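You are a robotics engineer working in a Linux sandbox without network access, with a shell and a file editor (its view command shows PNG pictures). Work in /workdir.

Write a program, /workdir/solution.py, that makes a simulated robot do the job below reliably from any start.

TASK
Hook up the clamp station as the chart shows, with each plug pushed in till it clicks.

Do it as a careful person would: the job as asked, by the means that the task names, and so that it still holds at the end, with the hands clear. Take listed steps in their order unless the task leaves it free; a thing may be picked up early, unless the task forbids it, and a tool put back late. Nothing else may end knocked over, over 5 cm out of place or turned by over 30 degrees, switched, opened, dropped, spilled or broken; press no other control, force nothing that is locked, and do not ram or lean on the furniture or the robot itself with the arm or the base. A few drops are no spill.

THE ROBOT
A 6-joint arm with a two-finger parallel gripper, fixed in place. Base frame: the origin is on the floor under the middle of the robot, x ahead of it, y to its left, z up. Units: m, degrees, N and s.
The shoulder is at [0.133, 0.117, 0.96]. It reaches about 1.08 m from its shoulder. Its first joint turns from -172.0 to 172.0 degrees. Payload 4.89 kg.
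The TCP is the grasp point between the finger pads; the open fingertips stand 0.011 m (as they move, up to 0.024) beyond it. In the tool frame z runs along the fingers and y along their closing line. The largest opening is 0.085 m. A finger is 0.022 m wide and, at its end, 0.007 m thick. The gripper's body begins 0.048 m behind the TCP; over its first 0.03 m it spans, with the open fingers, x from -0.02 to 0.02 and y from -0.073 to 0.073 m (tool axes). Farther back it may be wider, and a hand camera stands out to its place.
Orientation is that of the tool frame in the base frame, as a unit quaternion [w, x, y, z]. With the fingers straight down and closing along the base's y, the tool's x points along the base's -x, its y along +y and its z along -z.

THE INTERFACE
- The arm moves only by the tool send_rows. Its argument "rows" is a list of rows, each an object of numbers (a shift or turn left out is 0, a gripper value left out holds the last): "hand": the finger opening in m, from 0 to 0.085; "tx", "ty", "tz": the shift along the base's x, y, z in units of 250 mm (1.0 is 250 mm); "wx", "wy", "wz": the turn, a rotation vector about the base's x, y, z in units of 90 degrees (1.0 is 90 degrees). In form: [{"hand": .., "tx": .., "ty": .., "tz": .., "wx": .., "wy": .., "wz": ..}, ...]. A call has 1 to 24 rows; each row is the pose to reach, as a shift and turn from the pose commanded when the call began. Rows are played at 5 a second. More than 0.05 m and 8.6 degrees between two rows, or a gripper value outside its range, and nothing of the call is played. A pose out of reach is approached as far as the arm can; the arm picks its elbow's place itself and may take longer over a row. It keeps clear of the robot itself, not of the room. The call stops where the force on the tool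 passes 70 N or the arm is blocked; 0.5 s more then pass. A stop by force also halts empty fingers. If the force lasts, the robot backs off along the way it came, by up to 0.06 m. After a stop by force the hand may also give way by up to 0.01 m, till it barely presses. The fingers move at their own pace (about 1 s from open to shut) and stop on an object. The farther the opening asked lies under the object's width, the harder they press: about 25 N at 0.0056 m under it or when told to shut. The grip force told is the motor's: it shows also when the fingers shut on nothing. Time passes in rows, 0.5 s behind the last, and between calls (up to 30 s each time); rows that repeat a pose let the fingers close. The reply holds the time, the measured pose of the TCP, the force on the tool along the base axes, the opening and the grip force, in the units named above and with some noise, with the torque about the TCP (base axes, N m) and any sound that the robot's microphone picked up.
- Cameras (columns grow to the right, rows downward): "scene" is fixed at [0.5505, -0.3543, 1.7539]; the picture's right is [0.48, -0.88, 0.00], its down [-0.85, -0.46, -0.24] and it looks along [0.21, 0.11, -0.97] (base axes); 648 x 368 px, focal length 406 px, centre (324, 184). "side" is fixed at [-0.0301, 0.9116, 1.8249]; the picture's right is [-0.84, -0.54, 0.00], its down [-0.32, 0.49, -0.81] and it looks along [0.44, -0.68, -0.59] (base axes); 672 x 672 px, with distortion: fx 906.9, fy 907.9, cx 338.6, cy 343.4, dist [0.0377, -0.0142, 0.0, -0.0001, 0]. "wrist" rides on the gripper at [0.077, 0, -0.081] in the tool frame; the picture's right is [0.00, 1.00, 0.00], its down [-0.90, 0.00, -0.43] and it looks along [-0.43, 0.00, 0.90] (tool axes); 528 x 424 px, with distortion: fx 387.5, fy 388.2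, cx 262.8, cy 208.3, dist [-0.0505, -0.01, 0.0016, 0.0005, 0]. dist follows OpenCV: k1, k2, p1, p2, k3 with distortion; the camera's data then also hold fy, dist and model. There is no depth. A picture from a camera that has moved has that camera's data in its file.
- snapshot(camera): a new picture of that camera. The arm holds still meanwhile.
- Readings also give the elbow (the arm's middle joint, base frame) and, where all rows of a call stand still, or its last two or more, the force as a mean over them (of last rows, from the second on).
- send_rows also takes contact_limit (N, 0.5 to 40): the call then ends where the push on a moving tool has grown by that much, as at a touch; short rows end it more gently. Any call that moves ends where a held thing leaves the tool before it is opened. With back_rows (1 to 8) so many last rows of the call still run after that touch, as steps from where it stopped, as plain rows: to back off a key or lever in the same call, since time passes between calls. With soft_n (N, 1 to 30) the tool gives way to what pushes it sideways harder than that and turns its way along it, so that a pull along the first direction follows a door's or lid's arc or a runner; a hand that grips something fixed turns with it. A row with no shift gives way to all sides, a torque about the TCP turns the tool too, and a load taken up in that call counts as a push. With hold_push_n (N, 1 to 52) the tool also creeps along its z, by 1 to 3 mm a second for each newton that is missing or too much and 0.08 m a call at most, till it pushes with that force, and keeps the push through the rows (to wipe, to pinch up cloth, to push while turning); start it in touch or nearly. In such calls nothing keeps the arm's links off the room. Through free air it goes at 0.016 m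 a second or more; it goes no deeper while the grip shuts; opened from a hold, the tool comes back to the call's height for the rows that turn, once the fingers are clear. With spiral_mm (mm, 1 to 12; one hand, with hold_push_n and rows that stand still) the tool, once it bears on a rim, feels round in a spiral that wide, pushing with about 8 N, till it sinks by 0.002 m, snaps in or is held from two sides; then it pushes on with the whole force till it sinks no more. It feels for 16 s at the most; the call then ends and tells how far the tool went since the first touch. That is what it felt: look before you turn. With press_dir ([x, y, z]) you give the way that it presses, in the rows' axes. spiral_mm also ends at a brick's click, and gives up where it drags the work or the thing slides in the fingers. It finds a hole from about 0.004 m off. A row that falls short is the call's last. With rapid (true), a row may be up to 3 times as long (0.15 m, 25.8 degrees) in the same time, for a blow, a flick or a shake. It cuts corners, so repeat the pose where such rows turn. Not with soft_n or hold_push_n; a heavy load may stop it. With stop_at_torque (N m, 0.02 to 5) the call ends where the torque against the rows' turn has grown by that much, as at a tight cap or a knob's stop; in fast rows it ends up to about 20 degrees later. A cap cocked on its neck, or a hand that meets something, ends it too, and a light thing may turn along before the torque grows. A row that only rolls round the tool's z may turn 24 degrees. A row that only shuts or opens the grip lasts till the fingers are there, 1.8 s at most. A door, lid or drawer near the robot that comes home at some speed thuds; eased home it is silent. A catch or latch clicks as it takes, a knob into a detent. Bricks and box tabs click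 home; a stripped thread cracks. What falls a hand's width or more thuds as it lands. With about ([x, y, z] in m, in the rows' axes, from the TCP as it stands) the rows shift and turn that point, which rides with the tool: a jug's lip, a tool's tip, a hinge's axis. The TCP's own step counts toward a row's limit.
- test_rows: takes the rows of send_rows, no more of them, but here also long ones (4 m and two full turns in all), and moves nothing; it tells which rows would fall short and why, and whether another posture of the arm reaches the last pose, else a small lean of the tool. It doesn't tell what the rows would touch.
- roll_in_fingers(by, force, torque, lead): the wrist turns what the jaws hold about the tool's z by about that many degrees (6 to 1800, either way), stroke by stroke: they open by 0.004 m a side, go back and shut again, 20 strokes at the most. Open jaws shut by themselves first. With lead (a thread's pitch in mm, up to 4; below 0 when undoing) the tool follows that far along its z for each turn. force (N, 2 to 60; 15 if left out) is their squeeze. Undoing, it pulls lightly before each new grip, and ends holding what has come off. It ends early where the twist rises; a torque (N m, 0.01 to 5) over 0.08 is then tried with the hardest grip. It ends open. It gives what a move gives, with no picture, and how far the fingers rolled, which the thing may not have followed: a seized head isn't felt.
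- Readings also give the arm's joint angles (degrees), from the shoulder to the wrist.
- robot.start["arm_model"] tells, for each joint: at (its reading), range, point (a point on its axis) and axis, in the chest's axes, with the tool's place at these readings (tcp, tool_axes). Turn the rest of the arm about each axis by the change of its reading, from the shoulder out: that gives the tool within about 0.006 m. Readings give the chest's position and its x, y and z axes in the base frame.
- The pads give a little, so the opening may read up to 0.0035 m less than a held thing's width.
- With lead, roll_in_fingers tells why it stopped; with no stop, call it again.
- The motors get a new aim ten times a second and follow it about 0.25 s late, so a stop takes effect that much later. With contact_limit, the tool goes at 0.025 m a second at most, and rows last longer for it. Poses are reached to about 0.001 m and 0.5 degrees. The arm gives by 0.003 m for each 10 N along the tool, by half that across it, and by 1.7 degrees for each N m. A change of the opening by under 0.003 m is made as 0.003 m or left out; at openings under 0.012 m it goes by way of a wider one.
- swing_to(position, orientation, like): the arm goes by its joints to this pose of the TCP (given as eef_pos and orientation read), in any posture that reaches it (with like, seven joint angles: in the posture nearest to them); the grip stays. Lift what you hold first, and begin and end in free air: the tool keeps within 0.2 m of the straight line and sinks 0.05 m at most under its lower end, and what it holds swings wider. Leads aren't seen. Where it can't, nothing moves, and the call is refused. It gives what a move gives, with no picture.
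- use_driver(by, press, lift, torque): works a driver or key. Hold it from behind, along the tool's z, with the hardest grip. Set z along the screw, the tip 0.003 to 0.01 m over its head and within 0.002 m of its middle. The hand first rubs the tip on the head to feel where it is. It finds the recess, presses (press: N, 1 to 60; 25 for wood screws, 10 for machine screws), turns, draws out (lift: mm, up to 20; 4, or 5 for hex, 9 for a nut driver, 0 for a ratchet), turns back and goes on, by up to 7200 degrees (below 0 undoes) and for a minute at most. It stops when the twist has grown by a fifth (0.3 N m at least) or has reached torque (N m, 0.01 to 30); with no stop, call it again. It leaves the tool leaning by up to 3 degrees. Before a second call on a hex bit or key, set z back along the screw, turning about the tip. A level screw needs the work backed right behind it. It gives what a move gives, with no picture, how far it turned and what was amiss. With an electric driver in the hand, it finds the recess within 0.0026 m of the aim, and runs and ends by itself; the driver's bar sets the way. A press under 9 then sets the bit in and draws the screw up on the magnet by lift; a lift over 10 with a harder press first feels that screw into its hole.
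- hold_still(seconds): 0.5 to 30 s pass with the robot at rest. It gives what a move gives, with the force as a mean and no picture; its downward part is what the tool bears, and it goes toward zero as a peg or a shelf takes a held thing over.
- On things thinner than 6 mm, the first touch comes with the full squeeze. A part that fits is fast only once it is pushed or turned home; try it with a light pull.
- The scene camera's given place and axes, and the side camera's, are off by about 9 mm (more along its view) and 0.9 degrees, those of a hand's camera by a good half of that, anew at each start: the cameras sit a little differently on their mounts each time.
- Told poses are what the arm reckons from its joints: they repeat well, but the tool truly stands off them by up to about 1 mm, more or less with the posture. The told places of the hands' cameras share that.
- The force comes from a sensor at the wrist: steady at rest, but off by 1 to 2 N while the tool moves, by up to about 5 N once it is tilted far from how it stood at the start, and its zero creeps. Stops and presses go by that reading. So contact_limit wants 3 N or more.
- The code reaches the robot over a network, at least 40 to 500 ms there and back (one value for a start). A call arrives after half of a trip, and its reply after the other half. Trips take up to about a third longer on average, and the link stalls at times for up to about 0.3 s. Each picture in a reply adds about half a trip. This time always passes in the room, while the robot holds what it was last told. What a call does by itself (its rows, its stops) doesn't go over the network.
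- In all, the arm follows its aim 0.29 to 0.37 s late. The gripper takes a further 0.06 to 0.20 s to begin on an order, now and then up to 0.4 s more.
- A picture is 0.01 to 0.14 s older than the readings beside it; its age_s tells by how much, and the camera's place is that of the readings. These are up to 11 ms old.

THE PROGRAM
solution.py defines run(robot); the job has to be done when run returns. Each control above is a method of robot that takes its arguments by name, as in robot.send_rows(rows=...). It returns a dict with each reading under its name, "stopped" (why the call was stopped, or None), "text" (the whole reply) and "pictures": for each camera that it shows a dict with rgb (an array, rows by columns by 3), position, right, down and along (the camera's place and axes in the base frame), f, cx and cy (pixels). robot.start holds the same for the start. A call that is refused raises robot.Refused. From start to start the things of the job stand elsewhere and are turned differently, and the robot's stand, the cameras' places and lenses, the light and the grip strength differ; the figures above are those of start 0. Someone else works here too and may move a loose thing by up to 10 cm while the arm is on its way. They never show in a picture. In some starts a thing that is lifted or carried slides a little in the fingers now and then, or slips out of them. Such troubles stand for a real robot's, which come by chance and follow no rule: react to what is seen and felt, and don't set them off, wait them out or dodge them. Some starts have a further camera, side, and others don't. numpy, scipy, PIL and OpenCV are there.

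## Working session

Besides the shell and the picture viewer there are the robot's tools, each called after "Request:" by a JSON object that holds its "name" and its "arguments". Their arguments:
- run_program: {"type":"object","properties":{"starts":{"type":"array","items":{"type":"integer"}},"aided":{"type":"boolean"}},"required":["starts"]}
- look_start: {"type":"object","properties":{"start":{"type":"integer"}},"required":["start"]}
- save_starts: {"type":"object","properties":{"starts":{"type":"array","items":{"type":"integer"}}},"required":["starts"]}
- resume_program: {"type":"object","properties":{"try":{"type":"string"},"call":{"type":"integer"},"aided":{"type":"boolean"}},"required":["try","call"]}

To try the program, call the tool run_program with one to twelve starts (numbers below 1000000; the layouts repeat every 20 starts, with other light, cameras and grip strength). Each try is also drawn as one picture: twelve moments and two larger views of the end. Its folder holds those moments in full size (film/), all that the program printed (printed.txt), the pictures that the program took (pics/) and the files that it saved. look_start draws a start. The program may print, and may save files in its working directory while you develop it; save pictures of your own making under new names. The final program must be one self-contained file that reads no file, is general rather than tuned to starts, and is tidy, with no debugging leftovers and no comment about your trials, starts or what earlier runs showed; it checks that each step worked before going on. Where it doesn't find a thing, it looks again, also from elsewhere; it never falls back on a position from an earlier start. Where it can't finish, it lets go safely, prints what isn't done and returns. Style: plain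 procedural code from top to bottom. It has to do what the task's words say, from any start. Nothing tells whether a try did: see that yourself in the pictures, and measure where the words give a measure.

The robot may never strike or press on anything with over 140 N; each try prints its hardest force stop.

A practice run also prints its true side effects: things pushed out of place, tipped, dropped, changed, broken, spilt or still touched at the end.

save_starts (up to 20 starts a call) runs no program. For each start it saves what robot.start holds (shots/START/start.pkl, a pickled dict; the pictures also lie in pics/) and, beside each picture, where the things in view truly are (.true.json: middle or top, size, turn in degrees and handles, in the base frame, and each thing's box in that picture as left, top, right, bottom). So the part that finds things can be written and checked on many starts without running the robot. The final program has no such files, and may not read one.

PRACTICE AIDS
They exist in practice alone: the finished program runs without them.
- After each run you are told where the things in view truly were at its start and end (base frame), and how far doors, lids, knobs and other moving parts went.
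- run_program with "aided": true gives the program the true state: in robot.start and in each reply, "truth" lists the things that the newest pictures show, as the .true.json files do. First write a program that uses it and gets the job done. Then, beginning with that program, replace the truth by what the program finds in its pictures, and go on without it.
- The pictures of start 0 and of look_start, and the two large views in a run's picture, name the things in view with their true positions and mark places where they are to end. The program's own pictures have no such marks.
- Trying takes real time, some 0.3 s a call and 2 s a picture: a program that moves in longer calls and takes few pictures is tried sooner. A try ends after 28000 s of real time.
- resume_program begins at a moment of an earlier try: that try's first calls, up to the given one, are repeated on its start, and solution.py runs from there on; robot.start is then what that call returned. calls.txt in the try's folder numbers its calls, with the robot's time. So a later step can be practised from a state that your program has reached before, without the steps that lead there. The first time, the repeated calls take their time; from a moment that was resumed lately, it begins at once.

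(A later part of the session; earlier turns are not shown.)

Request:
{"name": "run_program", "arguments": {"starts": [0,2,4,6,7,19], "aided": true}}

```text
start 0: the program ran to its end; ended at 879 s after 507 calls; force stops 0; side effects: none; picture: runs/011_start0/film.png
truly, at the start (base frame, m): blue hose middle [0.653, 0.159, 0.744]; blue plug middle [0.757, 0.137, 0.748], turned -122.0 degrees; blue plug middle [0.719, 0.076, 0.748], turned -121.0 degrees; red hose middle [0.615, -0.106, 0.744]; red plug middle [0.702, -0.043, 0.748], turned -74.0 degrees; red plug middle [0.722, -0.112, 0.748], turned -73.0 degrees; grey lead middle [0.699, -0.199, 0.744]; grey plug middle [0.8, -0.166, 0.748], turned -92.0 degrees; grey plug middle [0.797, -0.238, 0.748], turned -92.0 degrees; yellow lead middle [0.633, -0.348, 0.744]; yellow plug middle [0.73, -0.306, 0.748], turned -86.0 degrees; yellow plug middle [0.735, -0.378, 0.748], turned -86.0 degrees; green lead middle [0.655, -0.495, 0.744]; green plug middle [0.754, -0.459, 0.748], turned -90.0 degrees; green plug middle [0.754, -0.531, 0.748], turned -90.0 degrees
truly, at the end (base frame, m): blue hose middle [0.721, -0.007, 0.779]; blue plug middle [0.82, 0.032, 0.792], turned -90.0 degrees; blue plug middle [0.82, -0.048, 0.792], turned -90.0 degrees; red hose middle [0.727, -0.009, 0.781]; red plug middle [0.82, 0.077, 0.792], turned -89.0 degrees; red plug middle [0.82, -0.094, 0.792], turned -91.0 degrees; grey lead middle [0.724, -0.208, 0.775]; grey plug middle [0.818, -0.141, 0.792], turned -90.0 degrees; grey plug middle [0.818, -0.275, 0.792], turned -90.0 degrees; yellow lead middle [0.726, -0.314, 0.779]; yellow plug middle [0.818, -0.229, 0.792], turned -90.0 degrees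; yellow plug middle [0.818, -0.395, 0.792], turned -90.0 degrees; green lead middle [0.733, -0.548, 0.758]; green plug middle [0.818, -0.46, 0.792], turned -90.0 degrees; green plug middle [0.798, -0.689, 0.749], turned -149.0 degrees
plugged 9 time 878.0
cpu 25 pics 176

start 2: the program ran to its end; ended at 621 s after 370 calls; force stops 0; side effects: none; picture: runs/011_start2/film.png
truly, at the start (base frame, m): blue hose middle [0.523, 0.109, 0.742]; blue plug middle [0.628, 0.091, 0.748], turned -119.0 degrees; blue plug middle [0.594, 0.028, 0.749], turned -119.0 degrees; red hose middle [0.612, -0.073, 0.744]; red plug middle [0.698, -0.009, 0.748], turned -73.0 degrees; red plug middle [0.719, -0.078, 0.748], turned -73.0 degrees; grey lead middle [0.568, -0.201, 0.744]; grey plug middle [0.67, -0.175, 0.748], turned -96.0 degrees; grey plug middle [0.663, -0.247, 0.748], turned -96.0 degrees; yellow lead middle [0.635, -0.308, 0.744]; yellow plug middle [0.741, -0.305, 0.748], turned -108.0 degrees; yellow plug middle [0.718, -0.373, 0.748], turned -108.0 degrees; green lead middle [0.571, -0.478, 0.744]; green plug middle [0.662, -0.424, 0.748], turned -79.0 degrees; green plug middle [0.675, -0.495, 0.748], turned -79.0 degrees
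truly, at the end (base frame, m): blue hose middle [0.67, -0.009, 0.782]; blue plug middle [0.77, 0.032, 0.792], turned -90.0 degrees; blue plug middle [0.77, -0.048, 0.792], turned -90.0 degrees; red hose middle [0.677, -0.008, 0.779]; red plug middle [0.77, 0.078, 0.792], turned -89.0 degrees; red plug middle [0.77, -0.094, 0.792], turned -90.0 degrees; grey lead middle [0.673, -0.206, 0.777]; grey plug middle [0.768, -0.141, 0.792], turned -90.0 degrees; grey plug middle [0.768, -0.275, 0.792], turned -91.0 degrees; yellow lead middle [0.676, -0.313, 0.778]; yellow plug middle [0.768, -0.229, 0.792], turned -90.0 degrees; yellow plug middle [0.768, -0.395, 0.792], turned -90.0 degrees; green lead middle [0.689, -0.386, 0.781]; green plug middle [0.768, -0.46, 0.792], turned -90.0 degrees; green plug middle [0.768, -0.321, 0.793], turned -90.0 degrees
plugged 10 time 620.8
cpu 15 pics 118

start 4: the program ran to its end; ended at 983 s after 622 calls; force stops 2, the hardest at 94 N; side effects: none; picture: runs/011_start4/film.png
truly, at the start (base frame, m): blue hose middle [0.75, 0.141, 0.744]; blue plug middle [0.856, 0.147, 0.748], turned -106.0 degrees; blue plug middle [0.836, 0.078, 0.748], turned -106.0 degrees; red hose middle [0.66, -0.011, 0.744]; red plug middle [0.767, -0.015, 0.748], turned -112.0 degrees; red plug middle [0.74, -0.082, 0.748], turned -112.0 degrees; grey lead middle [0.714, -0.216, 0.747]; grey plug middle [0.797, -0.149, 0.748], turned -71.0 degrees; grey plug middle [0.818, -0.218, 0.748], turned -69.0 degrees; yellow lead middle [0.692, -0.303, 0.745]; yellow plug middle [0.795, -0.282, 0.749], turned -101.0 degrees; yellow plug middle [0.784, -0.358, 0.748], turned -99.0 degrees; green lead middle [0.639, -0.397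, 0.743]; green plug middle [0.743, -0.419, 0.748], turned -122.0 degrees; green plug middle [0.705, -0.48, 0.748], turned -121.0 degrees
truly, at the end (base frame, m): blue hose middle [0.759, 0.016, 0.762]; blue plug middle [0.868, 0.032, 0.791], turned -90.0 degrees; blue plug middle [0.82, 0.075, 0.749], turned -41.0 degrees; red hose middle [0.776, -0.011, 0.783]; red plug middle [0.87, 0.077, 0.792], turned -89.0 degrees; red plug middle [0.87, -0.094, 0.792], turned -90.0 degrees; grey lead middle [0.782, -0.212, 0.772]; grey plug middle [0.868, -0.141, 0.792], turned -90.0 degrees; grey plug middle [0.868, -0.275, 0.792], turned -90.0 degrees; yellow lead middle [0.796, -0.29, 0.773]; yellow plug middle [0.868, -0.395, 0.791], turned -91.0 degrees; yellow plug middle [0.868, -0.229, 0.792], turned -90.0 degrees; green lead middle [0.786, -0.384, 0.776]; green plug middle [0.868, -0.46, 0.792], turned -91.0 degrees; green plug middle [0.868, -0.321, 0.792], turned -90.0 degrees
plugged 8 time 983.0
cpu 36 pics 207

start 6: the program ran to its end; ended at 1474 s after 984 calls; force stops 0; side effects: none; picture: runs/011_start6/film.png
truly, at the start (base frame, m): blue hose middle [0.54, 0.17, 0.744]; blue plug middle [0.646, 0.184, 0.748], turned -102.0 degrees; blue plug middle [0.631, 0.114, 0.748], turned -102.0 degrees; red hose middle [0.582, -0.112, 0.746]; red plug middle [0.68, -0.073, 0.748], turned -89.0 degrees; red plug middle [0.686, -0.144, 0.748], turned -89.0 degrees; grey lead middle [0.582, -0.145, 0.744]; grey plug middle [0.681, -0.109, 0.748], turned -90.0 degrees; grey plug middle [0.681, -0.181, 0.748], turned -90.0 degrees; yellow lead middle [0.542, -0.311, 0.747]; yellow plug middle [0.622, -0.228, 0.748], turned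 -59.0 degrees; yellow plug middle [0.638, -0.304, 0.748], turned -61.0 degrees; green lead middle [0.555, -0.399, 0.745]; green plug middle [0.642, -0.366, 0.749], turned -95.0 degrees; green plug middle [0.666, -0.43, 0.748], turned -90.0 degrees
truly, at the end (base frame, m): blue hose middle [0.62, 0.044, 0.781]; blue plug middle [0.72, 0.082, 0.792], turned -90.0 degrees; blue plug middle [0.72, 0.002, 0.792], turned -90.0 degrees; red hose middle [0.626, 0.042, 0.782]; red plug middle [0.72, 0.128, 0.792], turned -89.0 degrees; red plug middle [0.72, -0.044, 0.792], turned -90.0 degrees; grey lead middle [0.624, -0.158, 0.772]; grey plug middle [0.718, -0.092, 0.792], turned -88.0 degrees; grey plug middle [0.718, -0.225, 0.791], turned -90.0 degrees; yellow lead middle [0.636, -0.255, 0.786]; yellow plug middle [0.717, -0.344, 0.792], turned -92.0 degrees; yellow plug middle [0.718, -0.181, 0.792], turned 94.0 degrees; green lead middle [0.638, -0.336, 0.777]; green plug middle [0.718, -0.41, 0.792], turned -89.0 degrees; green plug middle [0.541, -0.312, 0.749], turned 44.0 degrees
plugged 8 time 1473.8
cpu 50 pics 351

start 7: the program ran to its end; ended at 600 s after 360 calls; force stops 0; side effects: none; picture: runs/011_start7/film.png
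truly, at the start (base frame, m): blue hose middle [0.574, 0.063, 0.744]; blue plug middle [0.676, 0.093, 0.748], turned -94.0 degrees; blue plug middle [0.672, 0.021, 0.748], turned -93.0 degrees; red hose middle [0.576, -0.073, 0.744]; red plug middle [0.671, -0.024, 0.748], turned -83.0 degrees; red plug middle [0.681, -0.096, 0.748], turned -83.0 degrees; grey lead middle [0.625, -0.211, 0.744]; grey plug middle [0.707, -0.146, 0.748], turned -72.0 degrees; grey plug middle [0.73, -0.215, 0.748], turned -72.0 degrees; yellow lead middle [0.588, -0.303, 0.744]; yellow plug middle [0.692, -0.282, 0.748], turned -98.0 degrees; yellow plug middle [0.681, -0.354, 0.748], turned -98.0 degrees; green lead middle [0.638, -0.487, 0.744]; green plug middle [0.722, -0.424, 0.748], turned -73.0 degrees; green plug middle [0.743, -0.492, 0.748], turned -73.0 degrees
truly, at the end (base frame, m): blue hose middle [0.67, -0.006, 0.781]; blue plug middle [0.77, 0.032, 0.792], turned -90.0 degrees; blue plug middle [0.77, -0.048, 0.792], turned -90.0 degrees; red hose middle [0.676, -0.008, 0.782]; red plug middle [0.77, 0.078, 0.792], turned -89.0 degrees; red plug middle [0.77, -0.094, 0.792], turned -91.0 degrees; grey lead middle [0.674, -0.207, 0.776]; grey plug middle [0.768, -0.141, 0.792], turned -90.0 degrees; grey plug middle [0.768, -0.275, 0.792], turned -90.0 degrees; yellow lead middle [0.676, -0.314, 0.78]; yellow plug middle [0.768, -0.229, 0.792], turned -89.0 degrees; yellow plug middle [0.768, -0.395, 0.792], turned -90.0 degrees; green lead middle [0.69, -0.385, 0.779]; green plug middle [0.768, -0.46, 0.792], turned -90.0 degrees; green plug middle [0.769, -0.321, 0.792], turned -90.0 degrees
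plugged 10 time 599.9
cpu 17 pics 113

start 19: the program ran to its end; ended at 764 s after 478 calls; force stops 0; side effects: none; picture: runs/011_start19/film.png
truly, at the start (base frame, m): blue hose middle [0.612, 0.132, 0.744]; blue plug middle [0.718, 0.121, 0.748], turned -116.0 degrees; blue plug middle [0.687, 0.056, 0.748], turned -116.0 degrees; red hose middle [0.634, -0.073, 0.744]; red plug middle [0.73, -0.026, 0.748], turned -84.0 degrees; red plug middle [0.738, -0.097, 0.748], turned -83.0 degrees; grey lead middle [0.618, -0.3, 0.744]; grey plug middle [0.715, -0.261, 0.748], turned -88.0 degrees; grey plug middle [0.718, -0.333, 0.748], turned -88.0 degrees; yellow lead middle [0.697, -0.293, 0.748]; yellow plug middle [0.794, -0.269, 0.748], turned -94.0 degrees; yellow plug middle [0.789, -0.341, 0.748], turned -94.0 degrees; green lead middle [0.685, -0.44, 0.744]; green plug middle [0.79, -0.43, 0.748], turned -105.0 degrees; green plug middle [0.772, -0.5, 0.748], turned -105.0 degrees
truly, at the end (base frame, m): blue hose middle [0.72, -0.006, 0.782]; blue plug middle [0.82, 0.032, 0.792], turned -90.0 degrees; blue plug middle [0.82, -0.048, 0.792], turned -91.0 degrees; red hose middle [0.726, -0.009, 0.781]; red plug middle [0.82, 0.077, 0.792], turned -88.0 degrees; red plug middle [0.82, -0.093, 0.792], turned -91.0 degrees; grey lead middle [0.723, -0.208, 0.779]; grey plug middle [0.818, -0.141, 0.792], turned -90.0 degrees; grey plug middle [0.818, -0.274, 0.792], turned -91.0 degrees; yellow lead middle [0.729, -0.308, 0.779]; yellow plug middle [0.818, -0.229, 0.793], turned -90.0 degrees; yellow plug middle [0.818, -0.395, 0.792], turned -90.0 degrees; green lead middle [0.74, -0.381, 0.782]; green plug middle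 [0.818, -0.459, 0.792], turned -91.0 degrees; green plug middle [0.818, -0.321, 0.793], turned -90.0 degrees
plugged 10 time 763.9
cpu 23 pics 154
```

```bash
cd /workdir; ls; ls dev runs; wc -l dev/*.py; cat dev/build.sh
```

```text
dev
pics
runs
shots
solution.py
start0
v
dev:
act.py
ba.py
base.py
build.sh
col.py
devtools.py
exp_hang.py
exp_mech.py
exp_scan.py
exp_survey.py
mont.py
off.py
plan.py
plug.py
rect.py
short.py
t1.py
t2.py
t3.py
tdim.py
thand.py
tplug.py
tri0.py

runs:
002_start0
003_start1
003_start12
003_start14
003_start15
003_start3
003_start4
003_start8
003_start9
004_start0
004_start14
004_start15
004_start8
005_start0
006_start2
007_start19
007_start4
007_start6
008_start0
008_start2
009_start0
009_start2
009_start3
009_start5
010_start0
010_start1
010_start2
010_start3
010_start5
010_start7
011_start0
011_start19
011_start2
011_start4
011_start6
011_start7
  230 dev/act.py
   30 dev/ba.py
  224 dev/base.py
   14 dev/col.py
   58 dev/devtools.py
   36 dev/exp_hang.py
   40 dev/exp_mech.py
   19 dev/exp_scan.py
   16 dev/exp_survey.py
   14 dev/mont.py
   39 dev/off.py
  283 dev/plan.py
  185 dev/plug.py
   28 dev/rect.py
   10 dev/short.py
    5 dev/t1.py
   15 dev/t2.py
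   16 dev/t3.py
   24 dev/tdim.py
   22 dev/thand.py
   34 dev/tplug.py
   22 dev/tri0.py
 1364 total
cd /workdir; cat dev/base.py dev/plug.py dev/plan.py dev/act.py dev/devtools.py > solution.py; python -c "import solution"
```

```bash
cd /workdir; cat dev/base.py dev/plug.py
```

```text
import cv2
import numpy as np
from scipy.optimize import least_squares
from scipy.spatial.transform import Rotation

SOCKETS = {"CLAMP SHUT": 0.353, "CLAMP OPEN": 0.307, "VALVE A": 0.227, "VALVE B": 0.181, "VALVE COIL": 0.134,
           "BOX 1": 0.046, "BOX 2": 0.0, "BOX 3": -0.046, "SENSOR F1": -0.120, "SENSOR K1": -0.185}
HOSE_SOCKETS = ("CLAMP SHUT", "CLAMP OPEN", "VALVE A", "VALVE B")
CHART = {"red": ("VALVE B", "CLAMP SHUT"), "blue": ("VALVE A", "CLAMP OPEN"), "grey": ("VALVE COIL", "BOX 2"),
         "yellow": ("SENSOR F1", "BOX 1"), "green": ("SENSOR K1", "BOX 3")}
COLOURS = list(CHART)
PIN = {"red": 0.014, "blue": 0.014, "grey": 0.011, "yellow": 0.011, "green": 0.011}
CABLE = 0.3
LENS = np.array([0.077, 0, -0.081])
UP = np.array([0.0, 0.0, 1.0])
DOWN = np.diag([-1.0, 1.0, -1.0])
WOOD = np.array([1.29, 1.0, 0.69])

state = {}


def rot(axis, degrees):
    return Rotation.from_euler(axis, degrees, degrees=True).as_matrix()


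def attitude(yaw, lean):
    return rot("z", yaw) @ rot("y", -lean) @ DOWN


def unit(v):
    return v / np.linalg.norm(v, axis=-1, keepdims=True)


def note(reply):
    w, x, y, z = reply["orientation"]
    state["p"] = np.array(reply["eef_pos"], float)
    state["R"] = Rotation.from_quat([x, y, z, w]).as_matrix()
    state["reply"] = reply
    return reply


def row(shift, turn=(0, 0, 0), hand=None):
    values = [*(np.asarray(shift) / 0.25), *(np.asarray(turn) / (np.pi / 2))]
    out = dict(zip(("tx", "ty", "tz", "wx", "wy", "wz"), map(float, values)))
    if hand is not None:
        out["hand"] = float(hand)
    return out


def move(robot, p, R=None, hand=None, step=0.04, **options):
    R = state["R"] if R is None else R
    while True:
        shift = np.asarray(p) - state["p"]
        turn = Rotation.from_matrix(R @ state["R"].T).as_rotvec()
        n = int(max(np.linalg.norm(shift) / step, np.degrees(np.linalg.norm(turn)) / 8)) + 1
        parts = [i / n for i in range(1, n + 1)] + [1.0]
        reply = note(robot.send_rows(rows=[row(shift * s, turn * s, hand) for s in parts[:24]], **options))
        if reply["stopped"] or len(parts) <= 24:
            return reply


def make_view(picture, gap=0.085):
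    rgb = picture["rgb"].astype(np.float32) + 1
    hue, sat, _ = cv2.split(cv2.cvtColor(cv2.blur(rgb, (5, 5)) / 256, cv2.COLOR_RGB2HSV))
    wood = (hue > 22) & (hue < 40) & (sat > 0.33) & (sat < 0.62)
    if wood.mean() > 0.1:
        tint = np.median(rgb[wood], axis=0)
        state["gain"] = WOOD * 105 / tint
    return {"rgb": rgb * state.get("gain", np.ones(3)).astype(np.float32),
            "C": np.array(picture["position"], float),
            "R": Rotation.from_matrix(np.column_stack([picture[k] for k in ("right", "down", "along")])).as_matrix(),
            "K": np.array([[picture["f"], 0, picture["cx"]], [0, picture["fy"], picture["cy"]], [0, 0, 1]]),
            "dist": np.array(picture["dist"], float), "gap": gap}


def look(robot):
    r = robot.snapshot(camera="wrist")
    state.setdefault("log", []).append(dict(r, p=state["p"], R=state["R"], gap=state["reply"]["finger_gap"], tag=state.get("tag"), extra=state.get("extra"), time=state["reply"]["time"]))  # DEV
    return make_view(r["pictures"]["wrist"], state["reply"]["finger_gap"])


def camera(view, mount=None):
    mount = state["mount"] if mount is None else mount
    return view["C"] + view["R"] @ mount[:3], view["R"] @ Rotation.from_rotvec(mount[3:]).as_matrix()


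def project(view, points, mount=None):
    C, R = camera(view, mount)
    q = (points - C) @ R
    depth = np.maximum(q[..., 2], 0.01)
    x, y = np.clip(q[..., 0] / depth, -1.3, 1.3), np.clip(q[..., 1] / depth, -1.3, 1.3)
    k1, k2, p1, p2, k3 = view["dist"]
    r2 = x * x + y * y
    radial = 1 + r2 * (k1 + r2 * (k2 + r2 * k3))
    u = x * radial + 2 * p1 * x * y + p2 * (r2 + 2 * x * x)
    v = y * radial + 2 * p2 * x * y + p1 * (r2 + 2 * y * y)
    K = view["K"]
    return np.stack([K[0, 0] * u + K[0, 2], K[1, 1] * v + K[1, 2]], axis=-1)


def rays(view, pixels):
    flat = cv2.undistortPoints(np.asarray(pixels, float).reshape(-1, 1, 2), view["K"], view["dist"])[:, 0]
    return unit(np.column_stack([flat, np.ones(len(flat))]) @ camera(view)[1].T)


def on_level(view, pixels, z):
    C, d = camera(view)[0], rays(view, pixels)
    return C + d * ((z - C[2]) / d[:, 2:])


def sample(image, pixels, outside=0.0):
    grid = pixels.reshape(-1, pixels.shape[-2], 2).astype(np.float32)
    out = cv2.remap(image, grid, None, cv2.INTER_LINEAR, borderMode=cv2.BORDER_CONSTANT, borderValue=(outside,) * 3)
    return out.reshape(pixels.shape[:-1] + image.shape[2:])


def aim(target, distance, yaw, lean, below=0.0):
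    R = attitude(yaw, lean)
    sight = rot("z", yaw) @ rot("y", -(lean + 25.7 + below)) @ -UP
    return target - sight * distance - R @ np.array([0.077, 0, -0.081]), R


def hsv(view, blur=1.0):
    return cv2.split(cv2.cvtColor(cv2.GaussianBlur(view["rgb"], (0, 0), blur) / 256, cv2.COLOR_RGB2HSV))


def blobs(mask, width):
    kernel = cv2.getStructuringElement(cv2.MORPH_ELLIPSE, (width, width))
    mask = cv2.morphologyEx(mask.astype(np.uint8), cv2.MORPH_CLOSE, np.ones((5, 5), np.uint8))
    count, _, stats, centres = cv2.connectedComponentsWithStats(cv2.morphologyEx(mask, cv2.MORPH_OPEN, kernel))
    return sorted(((stats[i], centres[i]) for i in range(1, count)), key=lambda b: -b[0][4])


def landmarks(view):
    hue, sat, val = hsv(view)
    boxes = blobs((hue > 41) & (hue < 62) & (sat > 0.68) & (val > 0.15), 17)
    caps = blobs((hue > 160) & (hue < 200) & (sat > 0.42) & (val > 0.12), 9)
    return (boxes[0][1] if boxes else None), [c[1] for c in caps[:2]]


def intersect(views, pixels):
    A, b = np.zeros((3, 3)), np.zeros(3)
    for view, pixel in zip(views, pixels):
        d = rays(view, pixel)[0]
        across = np.eye(3) - np.outer(d, d)
        A, b = A + across, b + across @ camera(view)[0]
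    return np.linalg.solve(A, b)


def station_point(local, pose=None):
    pose = state["station"] if pose is None else pose
    return pose[:3] + np.asarray(local) @ rot("z", pose[3]).T


def socket_point(name, pose=None):
    return station_point([0, SOCKETS[name], 0], pose)


def find_hole(view, name, reach):
    pitch = 0.00025
    radius = (0.0034 if name in HOSE_SOCKETS else 0.0045) / pitch
    k = int(0.0075 / pitch)
    n = int(reach / pitch) + k
    a, b = np.meshgrid(np.arange(-n, n + 1) * pitch, np.arange(-n, n + 1) * pitch)
    points = station_point(np.stack([0 * a, SOCKETS[name] + a, b], axis=-1))
    pixels = project(view, points)
    u, v = pixels[n, n]
    if not (20 < u < 508 and 20 < v < 275):
        return None
    patch = np.log(sample(view["rgb"][..., 0].copy(), pixels) + 8)
    x, y = np.meshgrid(np.arange(-k, k + 1), np.arange(-k, k + 1))
    r, sector = np.hypot(x, y), (np.arctan2(y, x) // (np.pi / 4)) % 8

    def mean(region):
        return cv2.matchTemplate(patch, (region / region.sum()).astype(np.float32), cv2.TM_CCORR)

    ring = (r > radius + 1) & (r < radius + 9)
    steps = np.array([mean(ring & (sector == i)) - mean((r < radius - 1) & (sector == i)) for i in range(8)])
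    i, j = np.unravel_index(np.argmax(steps.min(axis=0) + 0.3 * steps.mean(axis=0)), steps.shape[1:])
    if steps[:, i, j].min() < 0.2:
        return None
    angles = np.linspace(0, 2 * np.pi, 24, endpoint=False)
    spokes = np.column_stack([np.cos(angles), np.sin(angles)])
    radii = np.arange(radius - 6, radius + 6, 0.25)
    centre = np.array([j + k, i + k], float)
    for _ in range(3):
        profile = sample(patch, centre + spokes[:, None] * radii[:, None])
        rise = np.maximum(np.diff(profile, axis=1), 0) ** 2 + 1e-12
        edge = rise @ radii[1:] / rise.sum(axis=1)
        centre += spokes.T @ edge * 2 / len(angles)
    return sample(pixels.astype(np.float32), centre[None, None])[0, 0].astype(float)


def adjust(sightings, guess):
    def residuals(x):
        errors = [project(view, socket_point(name, x[6:]), x[:6]) - pixel for view, name, pixel in sightings]
        prior = [x[:3] / 0.005, x[3:6] / 0.01, (x[6:] - guess) / [0.02, 0.02, 0.02, 5]]
        return np.concatenate(errors + prior)

    fit = least_squares(residuals, np.concatenate([state["mount"], state["station"]]), loss="soft_l1",
                        x_scale=[0.001] * 9 + [0.1])
    state["mount"], state["station"] = fit.x[:6], fit.x[6:]
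    return np.linalg.norm(fit.fun[:2 * len(sightings)].reshape(-1, 2), axis=1)


def survey(robot):
    state["mount"] = np.zeros(6)
    move(robot, [0.6, -0.17, 1.25], attitude(0, 0), hand=0.085)
    v1 = look(robot)
    box, caps = landmarks(v1)
    c = on_level(v1, box, 0.8)[0]
    move(robot, *aim(c + [0, -0.04, 0], 0.36, 0, 30))
    v2 = look(robot)
    box2, caps2 = landmarks(v2)
    c = intersect([v1, v2], [box, box2])
    guess = np.array([c[0] - 0.041, c[1], c[2] + 0.003, 0])
    state["station"] = guess.copy()
    sightings = []
    for y, d, yaw, lean in [(0, 0.24, 0, 25), (-0.12, 0.24, -35, 25), (-0.05, 0.24, 35, 20), (0.0, 0.24, 0, 5), (0.1, 0.22, 0, 40), (0.15, 0.24, -35, 20), (0.22, 0.24, 35, 25), (0.27, 0.24, 0, 5)]:
        move(robot, *aim(station_point([0, y, 0]), d, yaw, lean))
        v = look(robot)
        sightings += [(v, n, p) for n in SOCKETS for p in [find_hole(v, n, 0.012)] if p is not None]
        e = adjust(sightings, guess)
    log("survey", len(e), np.median(e).round(2), e.max().round(2), state["mount"].round(4), state["station"].round(4))


def ramp(x, low, high):
    return np.clip((x - low) / (high - low), 0, 1)


def colour_maps(view):
    if "maps" not in view:
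        r, g, b = cv2.split(cv2.GaussianBlur(view["rgb"], (0, 0), 0.7) + 5)
        x, y = np.log(r / g), np.log(b / g)
        view["maps"] = {
            "blue": ramp(y - x, 0.25, 0.55) * ramp(y, 0.05, 0.2),
            "red": ramp(x, 0.48, 0.78),
            "yellow": ramp(-y, 0.8, 1.08) * ramp(-abs(x - 0.18), -0.3, -0.2),
            "green": ramp(-x, 0.1, 0.45) * ramp(-y, 0.1, 0.3),
            "grey": ramp(y - x, -0.42, -0.2) * ramp(x - y, -0.35, -0.2) * ramp(-abs(y), -0.3, -0.18) * ramp(g, 45, 68),
            "dark": ramp(-np.maximum(np.maximum(r, g), b), -78, -52)}
        maps, (rows, columns) = view["maps"], np.indices(g.shape)
        maps["seen"] = ((rows < 240 + view["gap"] * 400) | (abs(columns - 263) < view["gap"] * 1600 - 32)).astype(np.float32)
        for colour in COLOURS:
            cover = np.max([maps[c] for c in COLOURS if c not in (colour, "grey")], axis=0)
            maps["open " + colour] = maps["seen"] * (1 - cv2.dilate(cover, np.ones((3, 3))) * (1 - maps[colour]))
    return view["maps"]


def on_plug(view, centre, axis, local):
    centre, axis = centre[..., None, :], axis[..., None, :]
    side = unit(np.cross(axis, camera(view)[0] - centre))
    facing = np.cross(side, axis)
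    return project(view, centre + (local[:, :1] * axis + local[:, 1:2] * side + local[:, 2:] * facing) / 1000)


def patch_points(along, across, radius):
    return [(s, t, np.sqrt(max(radius ** 2 - t ** 2, 0))) for s in along for t in across]


def plug_score(views, colour, centre, axis):
    tests = [(patch_points((-9.5, -3, 3, 9.5), (-6.5, 0, 6.5), 8.5), colour, 1, 3),
             (patch_points((-8, 0, 8), (-11, 11), 0), colour, 0, 1.5),
             (patch_points((15, 19), (-5, 0, 5), 8), colour, 0, 0.3 if colour == "grey" else 1),
             (patch_points((-19.5, -17, -14.5), (-2, 2), 4.5), "dark", 1, 2.5),
             (patch_points((-20, -17), (-8.5, 8.5), 0), "dark", 0, 0.5),
             (patch_points((-25, -29), (0,), 2.5), colour, 1, 1)]
    total, weight = 0, 0
    for view in views:
        maps = colour_maps(view)
        for local, name, wanted, share in tests:
            pixels = on_plug(view, centre, axis, np.array(local))
            seen = sample(maps["open " + colour], pixels)
            total += share * (seen * (1 - abs(sample(maps[name], pixels) - wanted)) + 0.1 * (1 - seen)).mean(axis=-1)
            weight += share * (seen + 0.2 * (1 - seen)).mean(axis=-1)
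    return total / weight


def direction(yaw, pitch):
    yaw, pitch = np.radians(yaw), np.radians(pitch)
    return np.stack([np.cos(yaw) * np.cos(pitch), np.sin(yaw) * np.cos(pitch), np.sin(pitch) + 0 * yaw], axis=-1)


def climb(score, start, spread, rounds=6):
    random = np.random.default_rng(0)
    best, spread = np.array(start, float), np.array(spread, float)
    for _ in range(rounds):
        trials = best + spread * random.standard_normal((150, len(best)))
        elite = trials[np.argsort(-score(trials))[:12]]
        best, spread = elite.mean(axis=0), 0.35 * spread + 0.65 * elite.std(axis=0)
    return best


def outline(colour, from_behind):
    """Edge points of boot and sleeve (mm): place, outward normal, and the colour inside."""
    edges = [((s, k * 8.5, 0), (0, k, 0), colour) for s in (-9, -5, -1, 3, 7, 10) for k in (-1, 1)]
    edges += [((s, k * (5.3 + (s + 11.5) * 0.19), 0), (0, k, 0), "dark") for s in (-20, -18, -16) for k in (-1, 1)]
    edges += [(p, (1, 0, 0), colour) for p in patch_points((11.5,), (-6, -4, -2, 0, 2, 4, 6), 8.4)]
    edges += [(p, (-1, 0, 0), "dark") for p in patch_points((-21.5,), (-1, 0, 1), 2.7 if from_behind else 3.4)]
    edges += [(p, (-1, 0, 0), colour) for p in patch_points((-11.5,), (-3, -1.5, 0, 1.5, 3), 5.3 if from_behind else 7.8)]
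    return np.array([e[0] for e in edges]), np.array([e[1] for e in edges]), np.array([e[2] for e in edges])


def fit_edges(views, colour, pose, slack):
    """Refines a pose (x, y, z, yaw, pitch) on the edges; also gives the share of the edges that agree."""
    start, offsets = np.array(pose, float), np.arange(-5, 5.01, 0.25)
    for reach in (4.0, 2.0, 1.5):
        found = []
        for view in views:
            centre, axis, maps = pose[:3], direction(*pose[3:]), colour_maps(view)
            local, outward, inside = outline(colour, axis @ (camera(view)[0] - centre) < 0)
            pixels = on_plug(view, centre, axis, local)
            normal = unit(on_plug(view, centre, axis, local + outward) - pixels)
            lines = pixels[:, None] + normal[:, None] * offsets[:, None]
            rgb = sample(view["rgb"], lines)
            step = np.linalg.norm(rgb[:, 4:] - rgb[:, :-4], axis=-1)
            inner = lines - 2.5 * normal[:, None]
            right = np.where(inside[:, None] == "dark", sample(maps["dark"], inner), sample(maps[colour], inner))
            peak = np.argmax(step * (0.1 + right[:, 2:-2]) * np.exp(-(offsets[2:-2] / reach) ** 2 / 2), axis=1)
            near = abs(np.arange(step.shape[1]) - peak[:, None]) <= 6
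            weights = near * np.maximum(step - 0.6 * step[np.arange(len(peak)), peak, None], 0) + 1e-9
            place = pixels + normal * (weights @ offsets[2:-2] / weights.sum(axis=1))[:, None]
            trust = ramp(step[np.arange(len(peak)), peak], 2, 8) * ramp(right[np.arange(len(peak)), peak + 2], 0, 0.5)
            found.append((view, local, normal, place, trust * sample(maps["open " + colour], pixels[None])[0]))

        def residuals(x):
            return np.concatenate([((on_plug(view, x[:3], direction(*x[3:]), local) - place) * normal).sum(axis=1) * trust
                                   for view, local, normal, place, trust in found] + [(x - start) / slack * 0.5])

        fit = least_squares(residuals, pose, loss="cauchy", f_scale=0.5, x_scale=[0.001] * 3 + [1, 1], max_nfev=12)
        pose = fit.x
    trust = np.concatenate([f[4] for f in found])
    state["fit"] = (found, fit.fun)  # DEV
    return pose, np.mean((abs(fit.fun[:-5]) < 0.8) * trust)


def grid(middle, half, heights, pitch):
    x, y = (np.arange(-h, h, pitch) for h in half)
    return np.stack(np.meshgrid(middle[0] + x, middle[1] + y, heights, indexing="ij"), axis=-1)


def find_plugs(views, colours, points):
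    pixels = [project(view, points.reshape(len(points), -1, 3)) for view in views]
    flat, low = points.reshape(-1, 3), points[..., 2].min()
    rise = points[..., 2].max() > low
    turns = np.array([(yaw, pitch) for yaw in range(-180, 180, 15) for pitch in ((-30, 0, 25) if rise else (0,))], float)
    plugs = []
    for colour in colours:
        thick = seen = 0
        for view, px in zip(views, pixels):
            blur = 0.004 * view["K"][0, 0] / np.linalg.norm(camera(view)[0] - flat.mean(axis=0))
            maps = colour_maps(view)
            thick += sample(cv2.GaussianBlur(maps[colour] * maps["seen"], (0, 0), blur), px)
            seen += sample(cv2.GaussianBlur(maps["open " + colour], (0, 0), blur), px)
        thick = (thick / np.maximum(seen, 0.6 * len(views) + 0.1)).ravel()
        keep = (thick > 0.6) & (station_local(flat)[:, 0] < -0.004)
        spots, thick, mine = flat[keep], thick[keep], []
        for _ in range(10):
            if not len(spots):
                break
            spot = spots[np.argmax(thick)]
            keep = np.linalg.norm((spots - spot) * [1, 1, 0.5], axis=1) > 0.011
            spots, thick = spots[keep], thick[keep]
            axes = np.tile(direction(*turns.T), (3, 1))
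            shifts = np.repeat([-0.005, 0, 0.005], len(turns))[:, None] * axes
            scores = plug_score(views, colour, spot + shifts, axes)
            k = np.argmax(scores)
            if scores[k] < 0.6:
                continue
            pose = climb(lambda x: plug_score(views, colour, x[:, :3], direction(x[:, 3], x[:, 4])) - np.maximum(low - x[:, 2], 0) * 20,
                         [*(spot + shifts[k]), *turns[k % len(turns)]], [0.002, 0.002, 0.003 * rise, 8, 12 * rise])
            score = plug_score(views, colour, pose[None, :3], direction(*pose[3:])[None])[0]
            if score > 0.72:
                mine.append({"colour": colour, "pose": pose, "score": score})
        mine.sort(key=lambda p: -p["score"])
        kept = []
        for plug in mine:
            if len(kept) < 2 and all(np.linalg.norm(plug["pose"][:3] - other["pose"][:3]) > 0.015 for other in kept):
                kept.append(plug)
        plugs += kept
    return plugs


def station_local(points):
    return (points - state["station"][:3]) @ rot("z", state["station"][3])


def bench():
    return state["station"][2] - 0.052


def ridge(view, R, centre, axis):
    """Colour changes along the top line of a held plug, for any number of poses."""
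    corners = np.array([(-27, 2.7), (-21.5, 2.7), (-21.4, 3.4), (-11.5, 5.3), (-11.4, 8.5), (11.5, 8.5), (17, 8)])
    place = np.interp(np.arange(91), [0, 10, 12, 32, 44, 82, 90], np.arange(7))
    along, up = (np.interp(place, np.arange(7), column) / 1000 for column in corners.T)
    top = np.cross(axis, R[:, 1])
    line = centre[:, None] + along[:, None] * axis[:, None] + up[:, None] * top[:, None]
    image = np.log(cv2.GaussianBlur(view["rgb"], (0, 0), 1.2) + 12)
    profile = sum(sample(image, project(view, line + R[:, 1] * side)) for side in (-0.001, 0, 0.001)) / 3
    change = np.tanh((profile[:, 2:] - profile[:, :-2]) / 0.15)
    return unit(change.reshape(len(change), -1) + 1e-9)


def held_ridge(view, p, R, held, lean, changes):
    """The same for a plug that slid along the fingers and tilted in them by the given amounts."""
    angle = np.radians(lean - changes[:, 1])
    axis = np.column_stack([-np.cos(angle), 0 * angle, np.sin(angle)]) @ R.T
    return ridge(view, R, p + R @ held + np.outer(changes[:, 0], R[:, 2]), axis)
```

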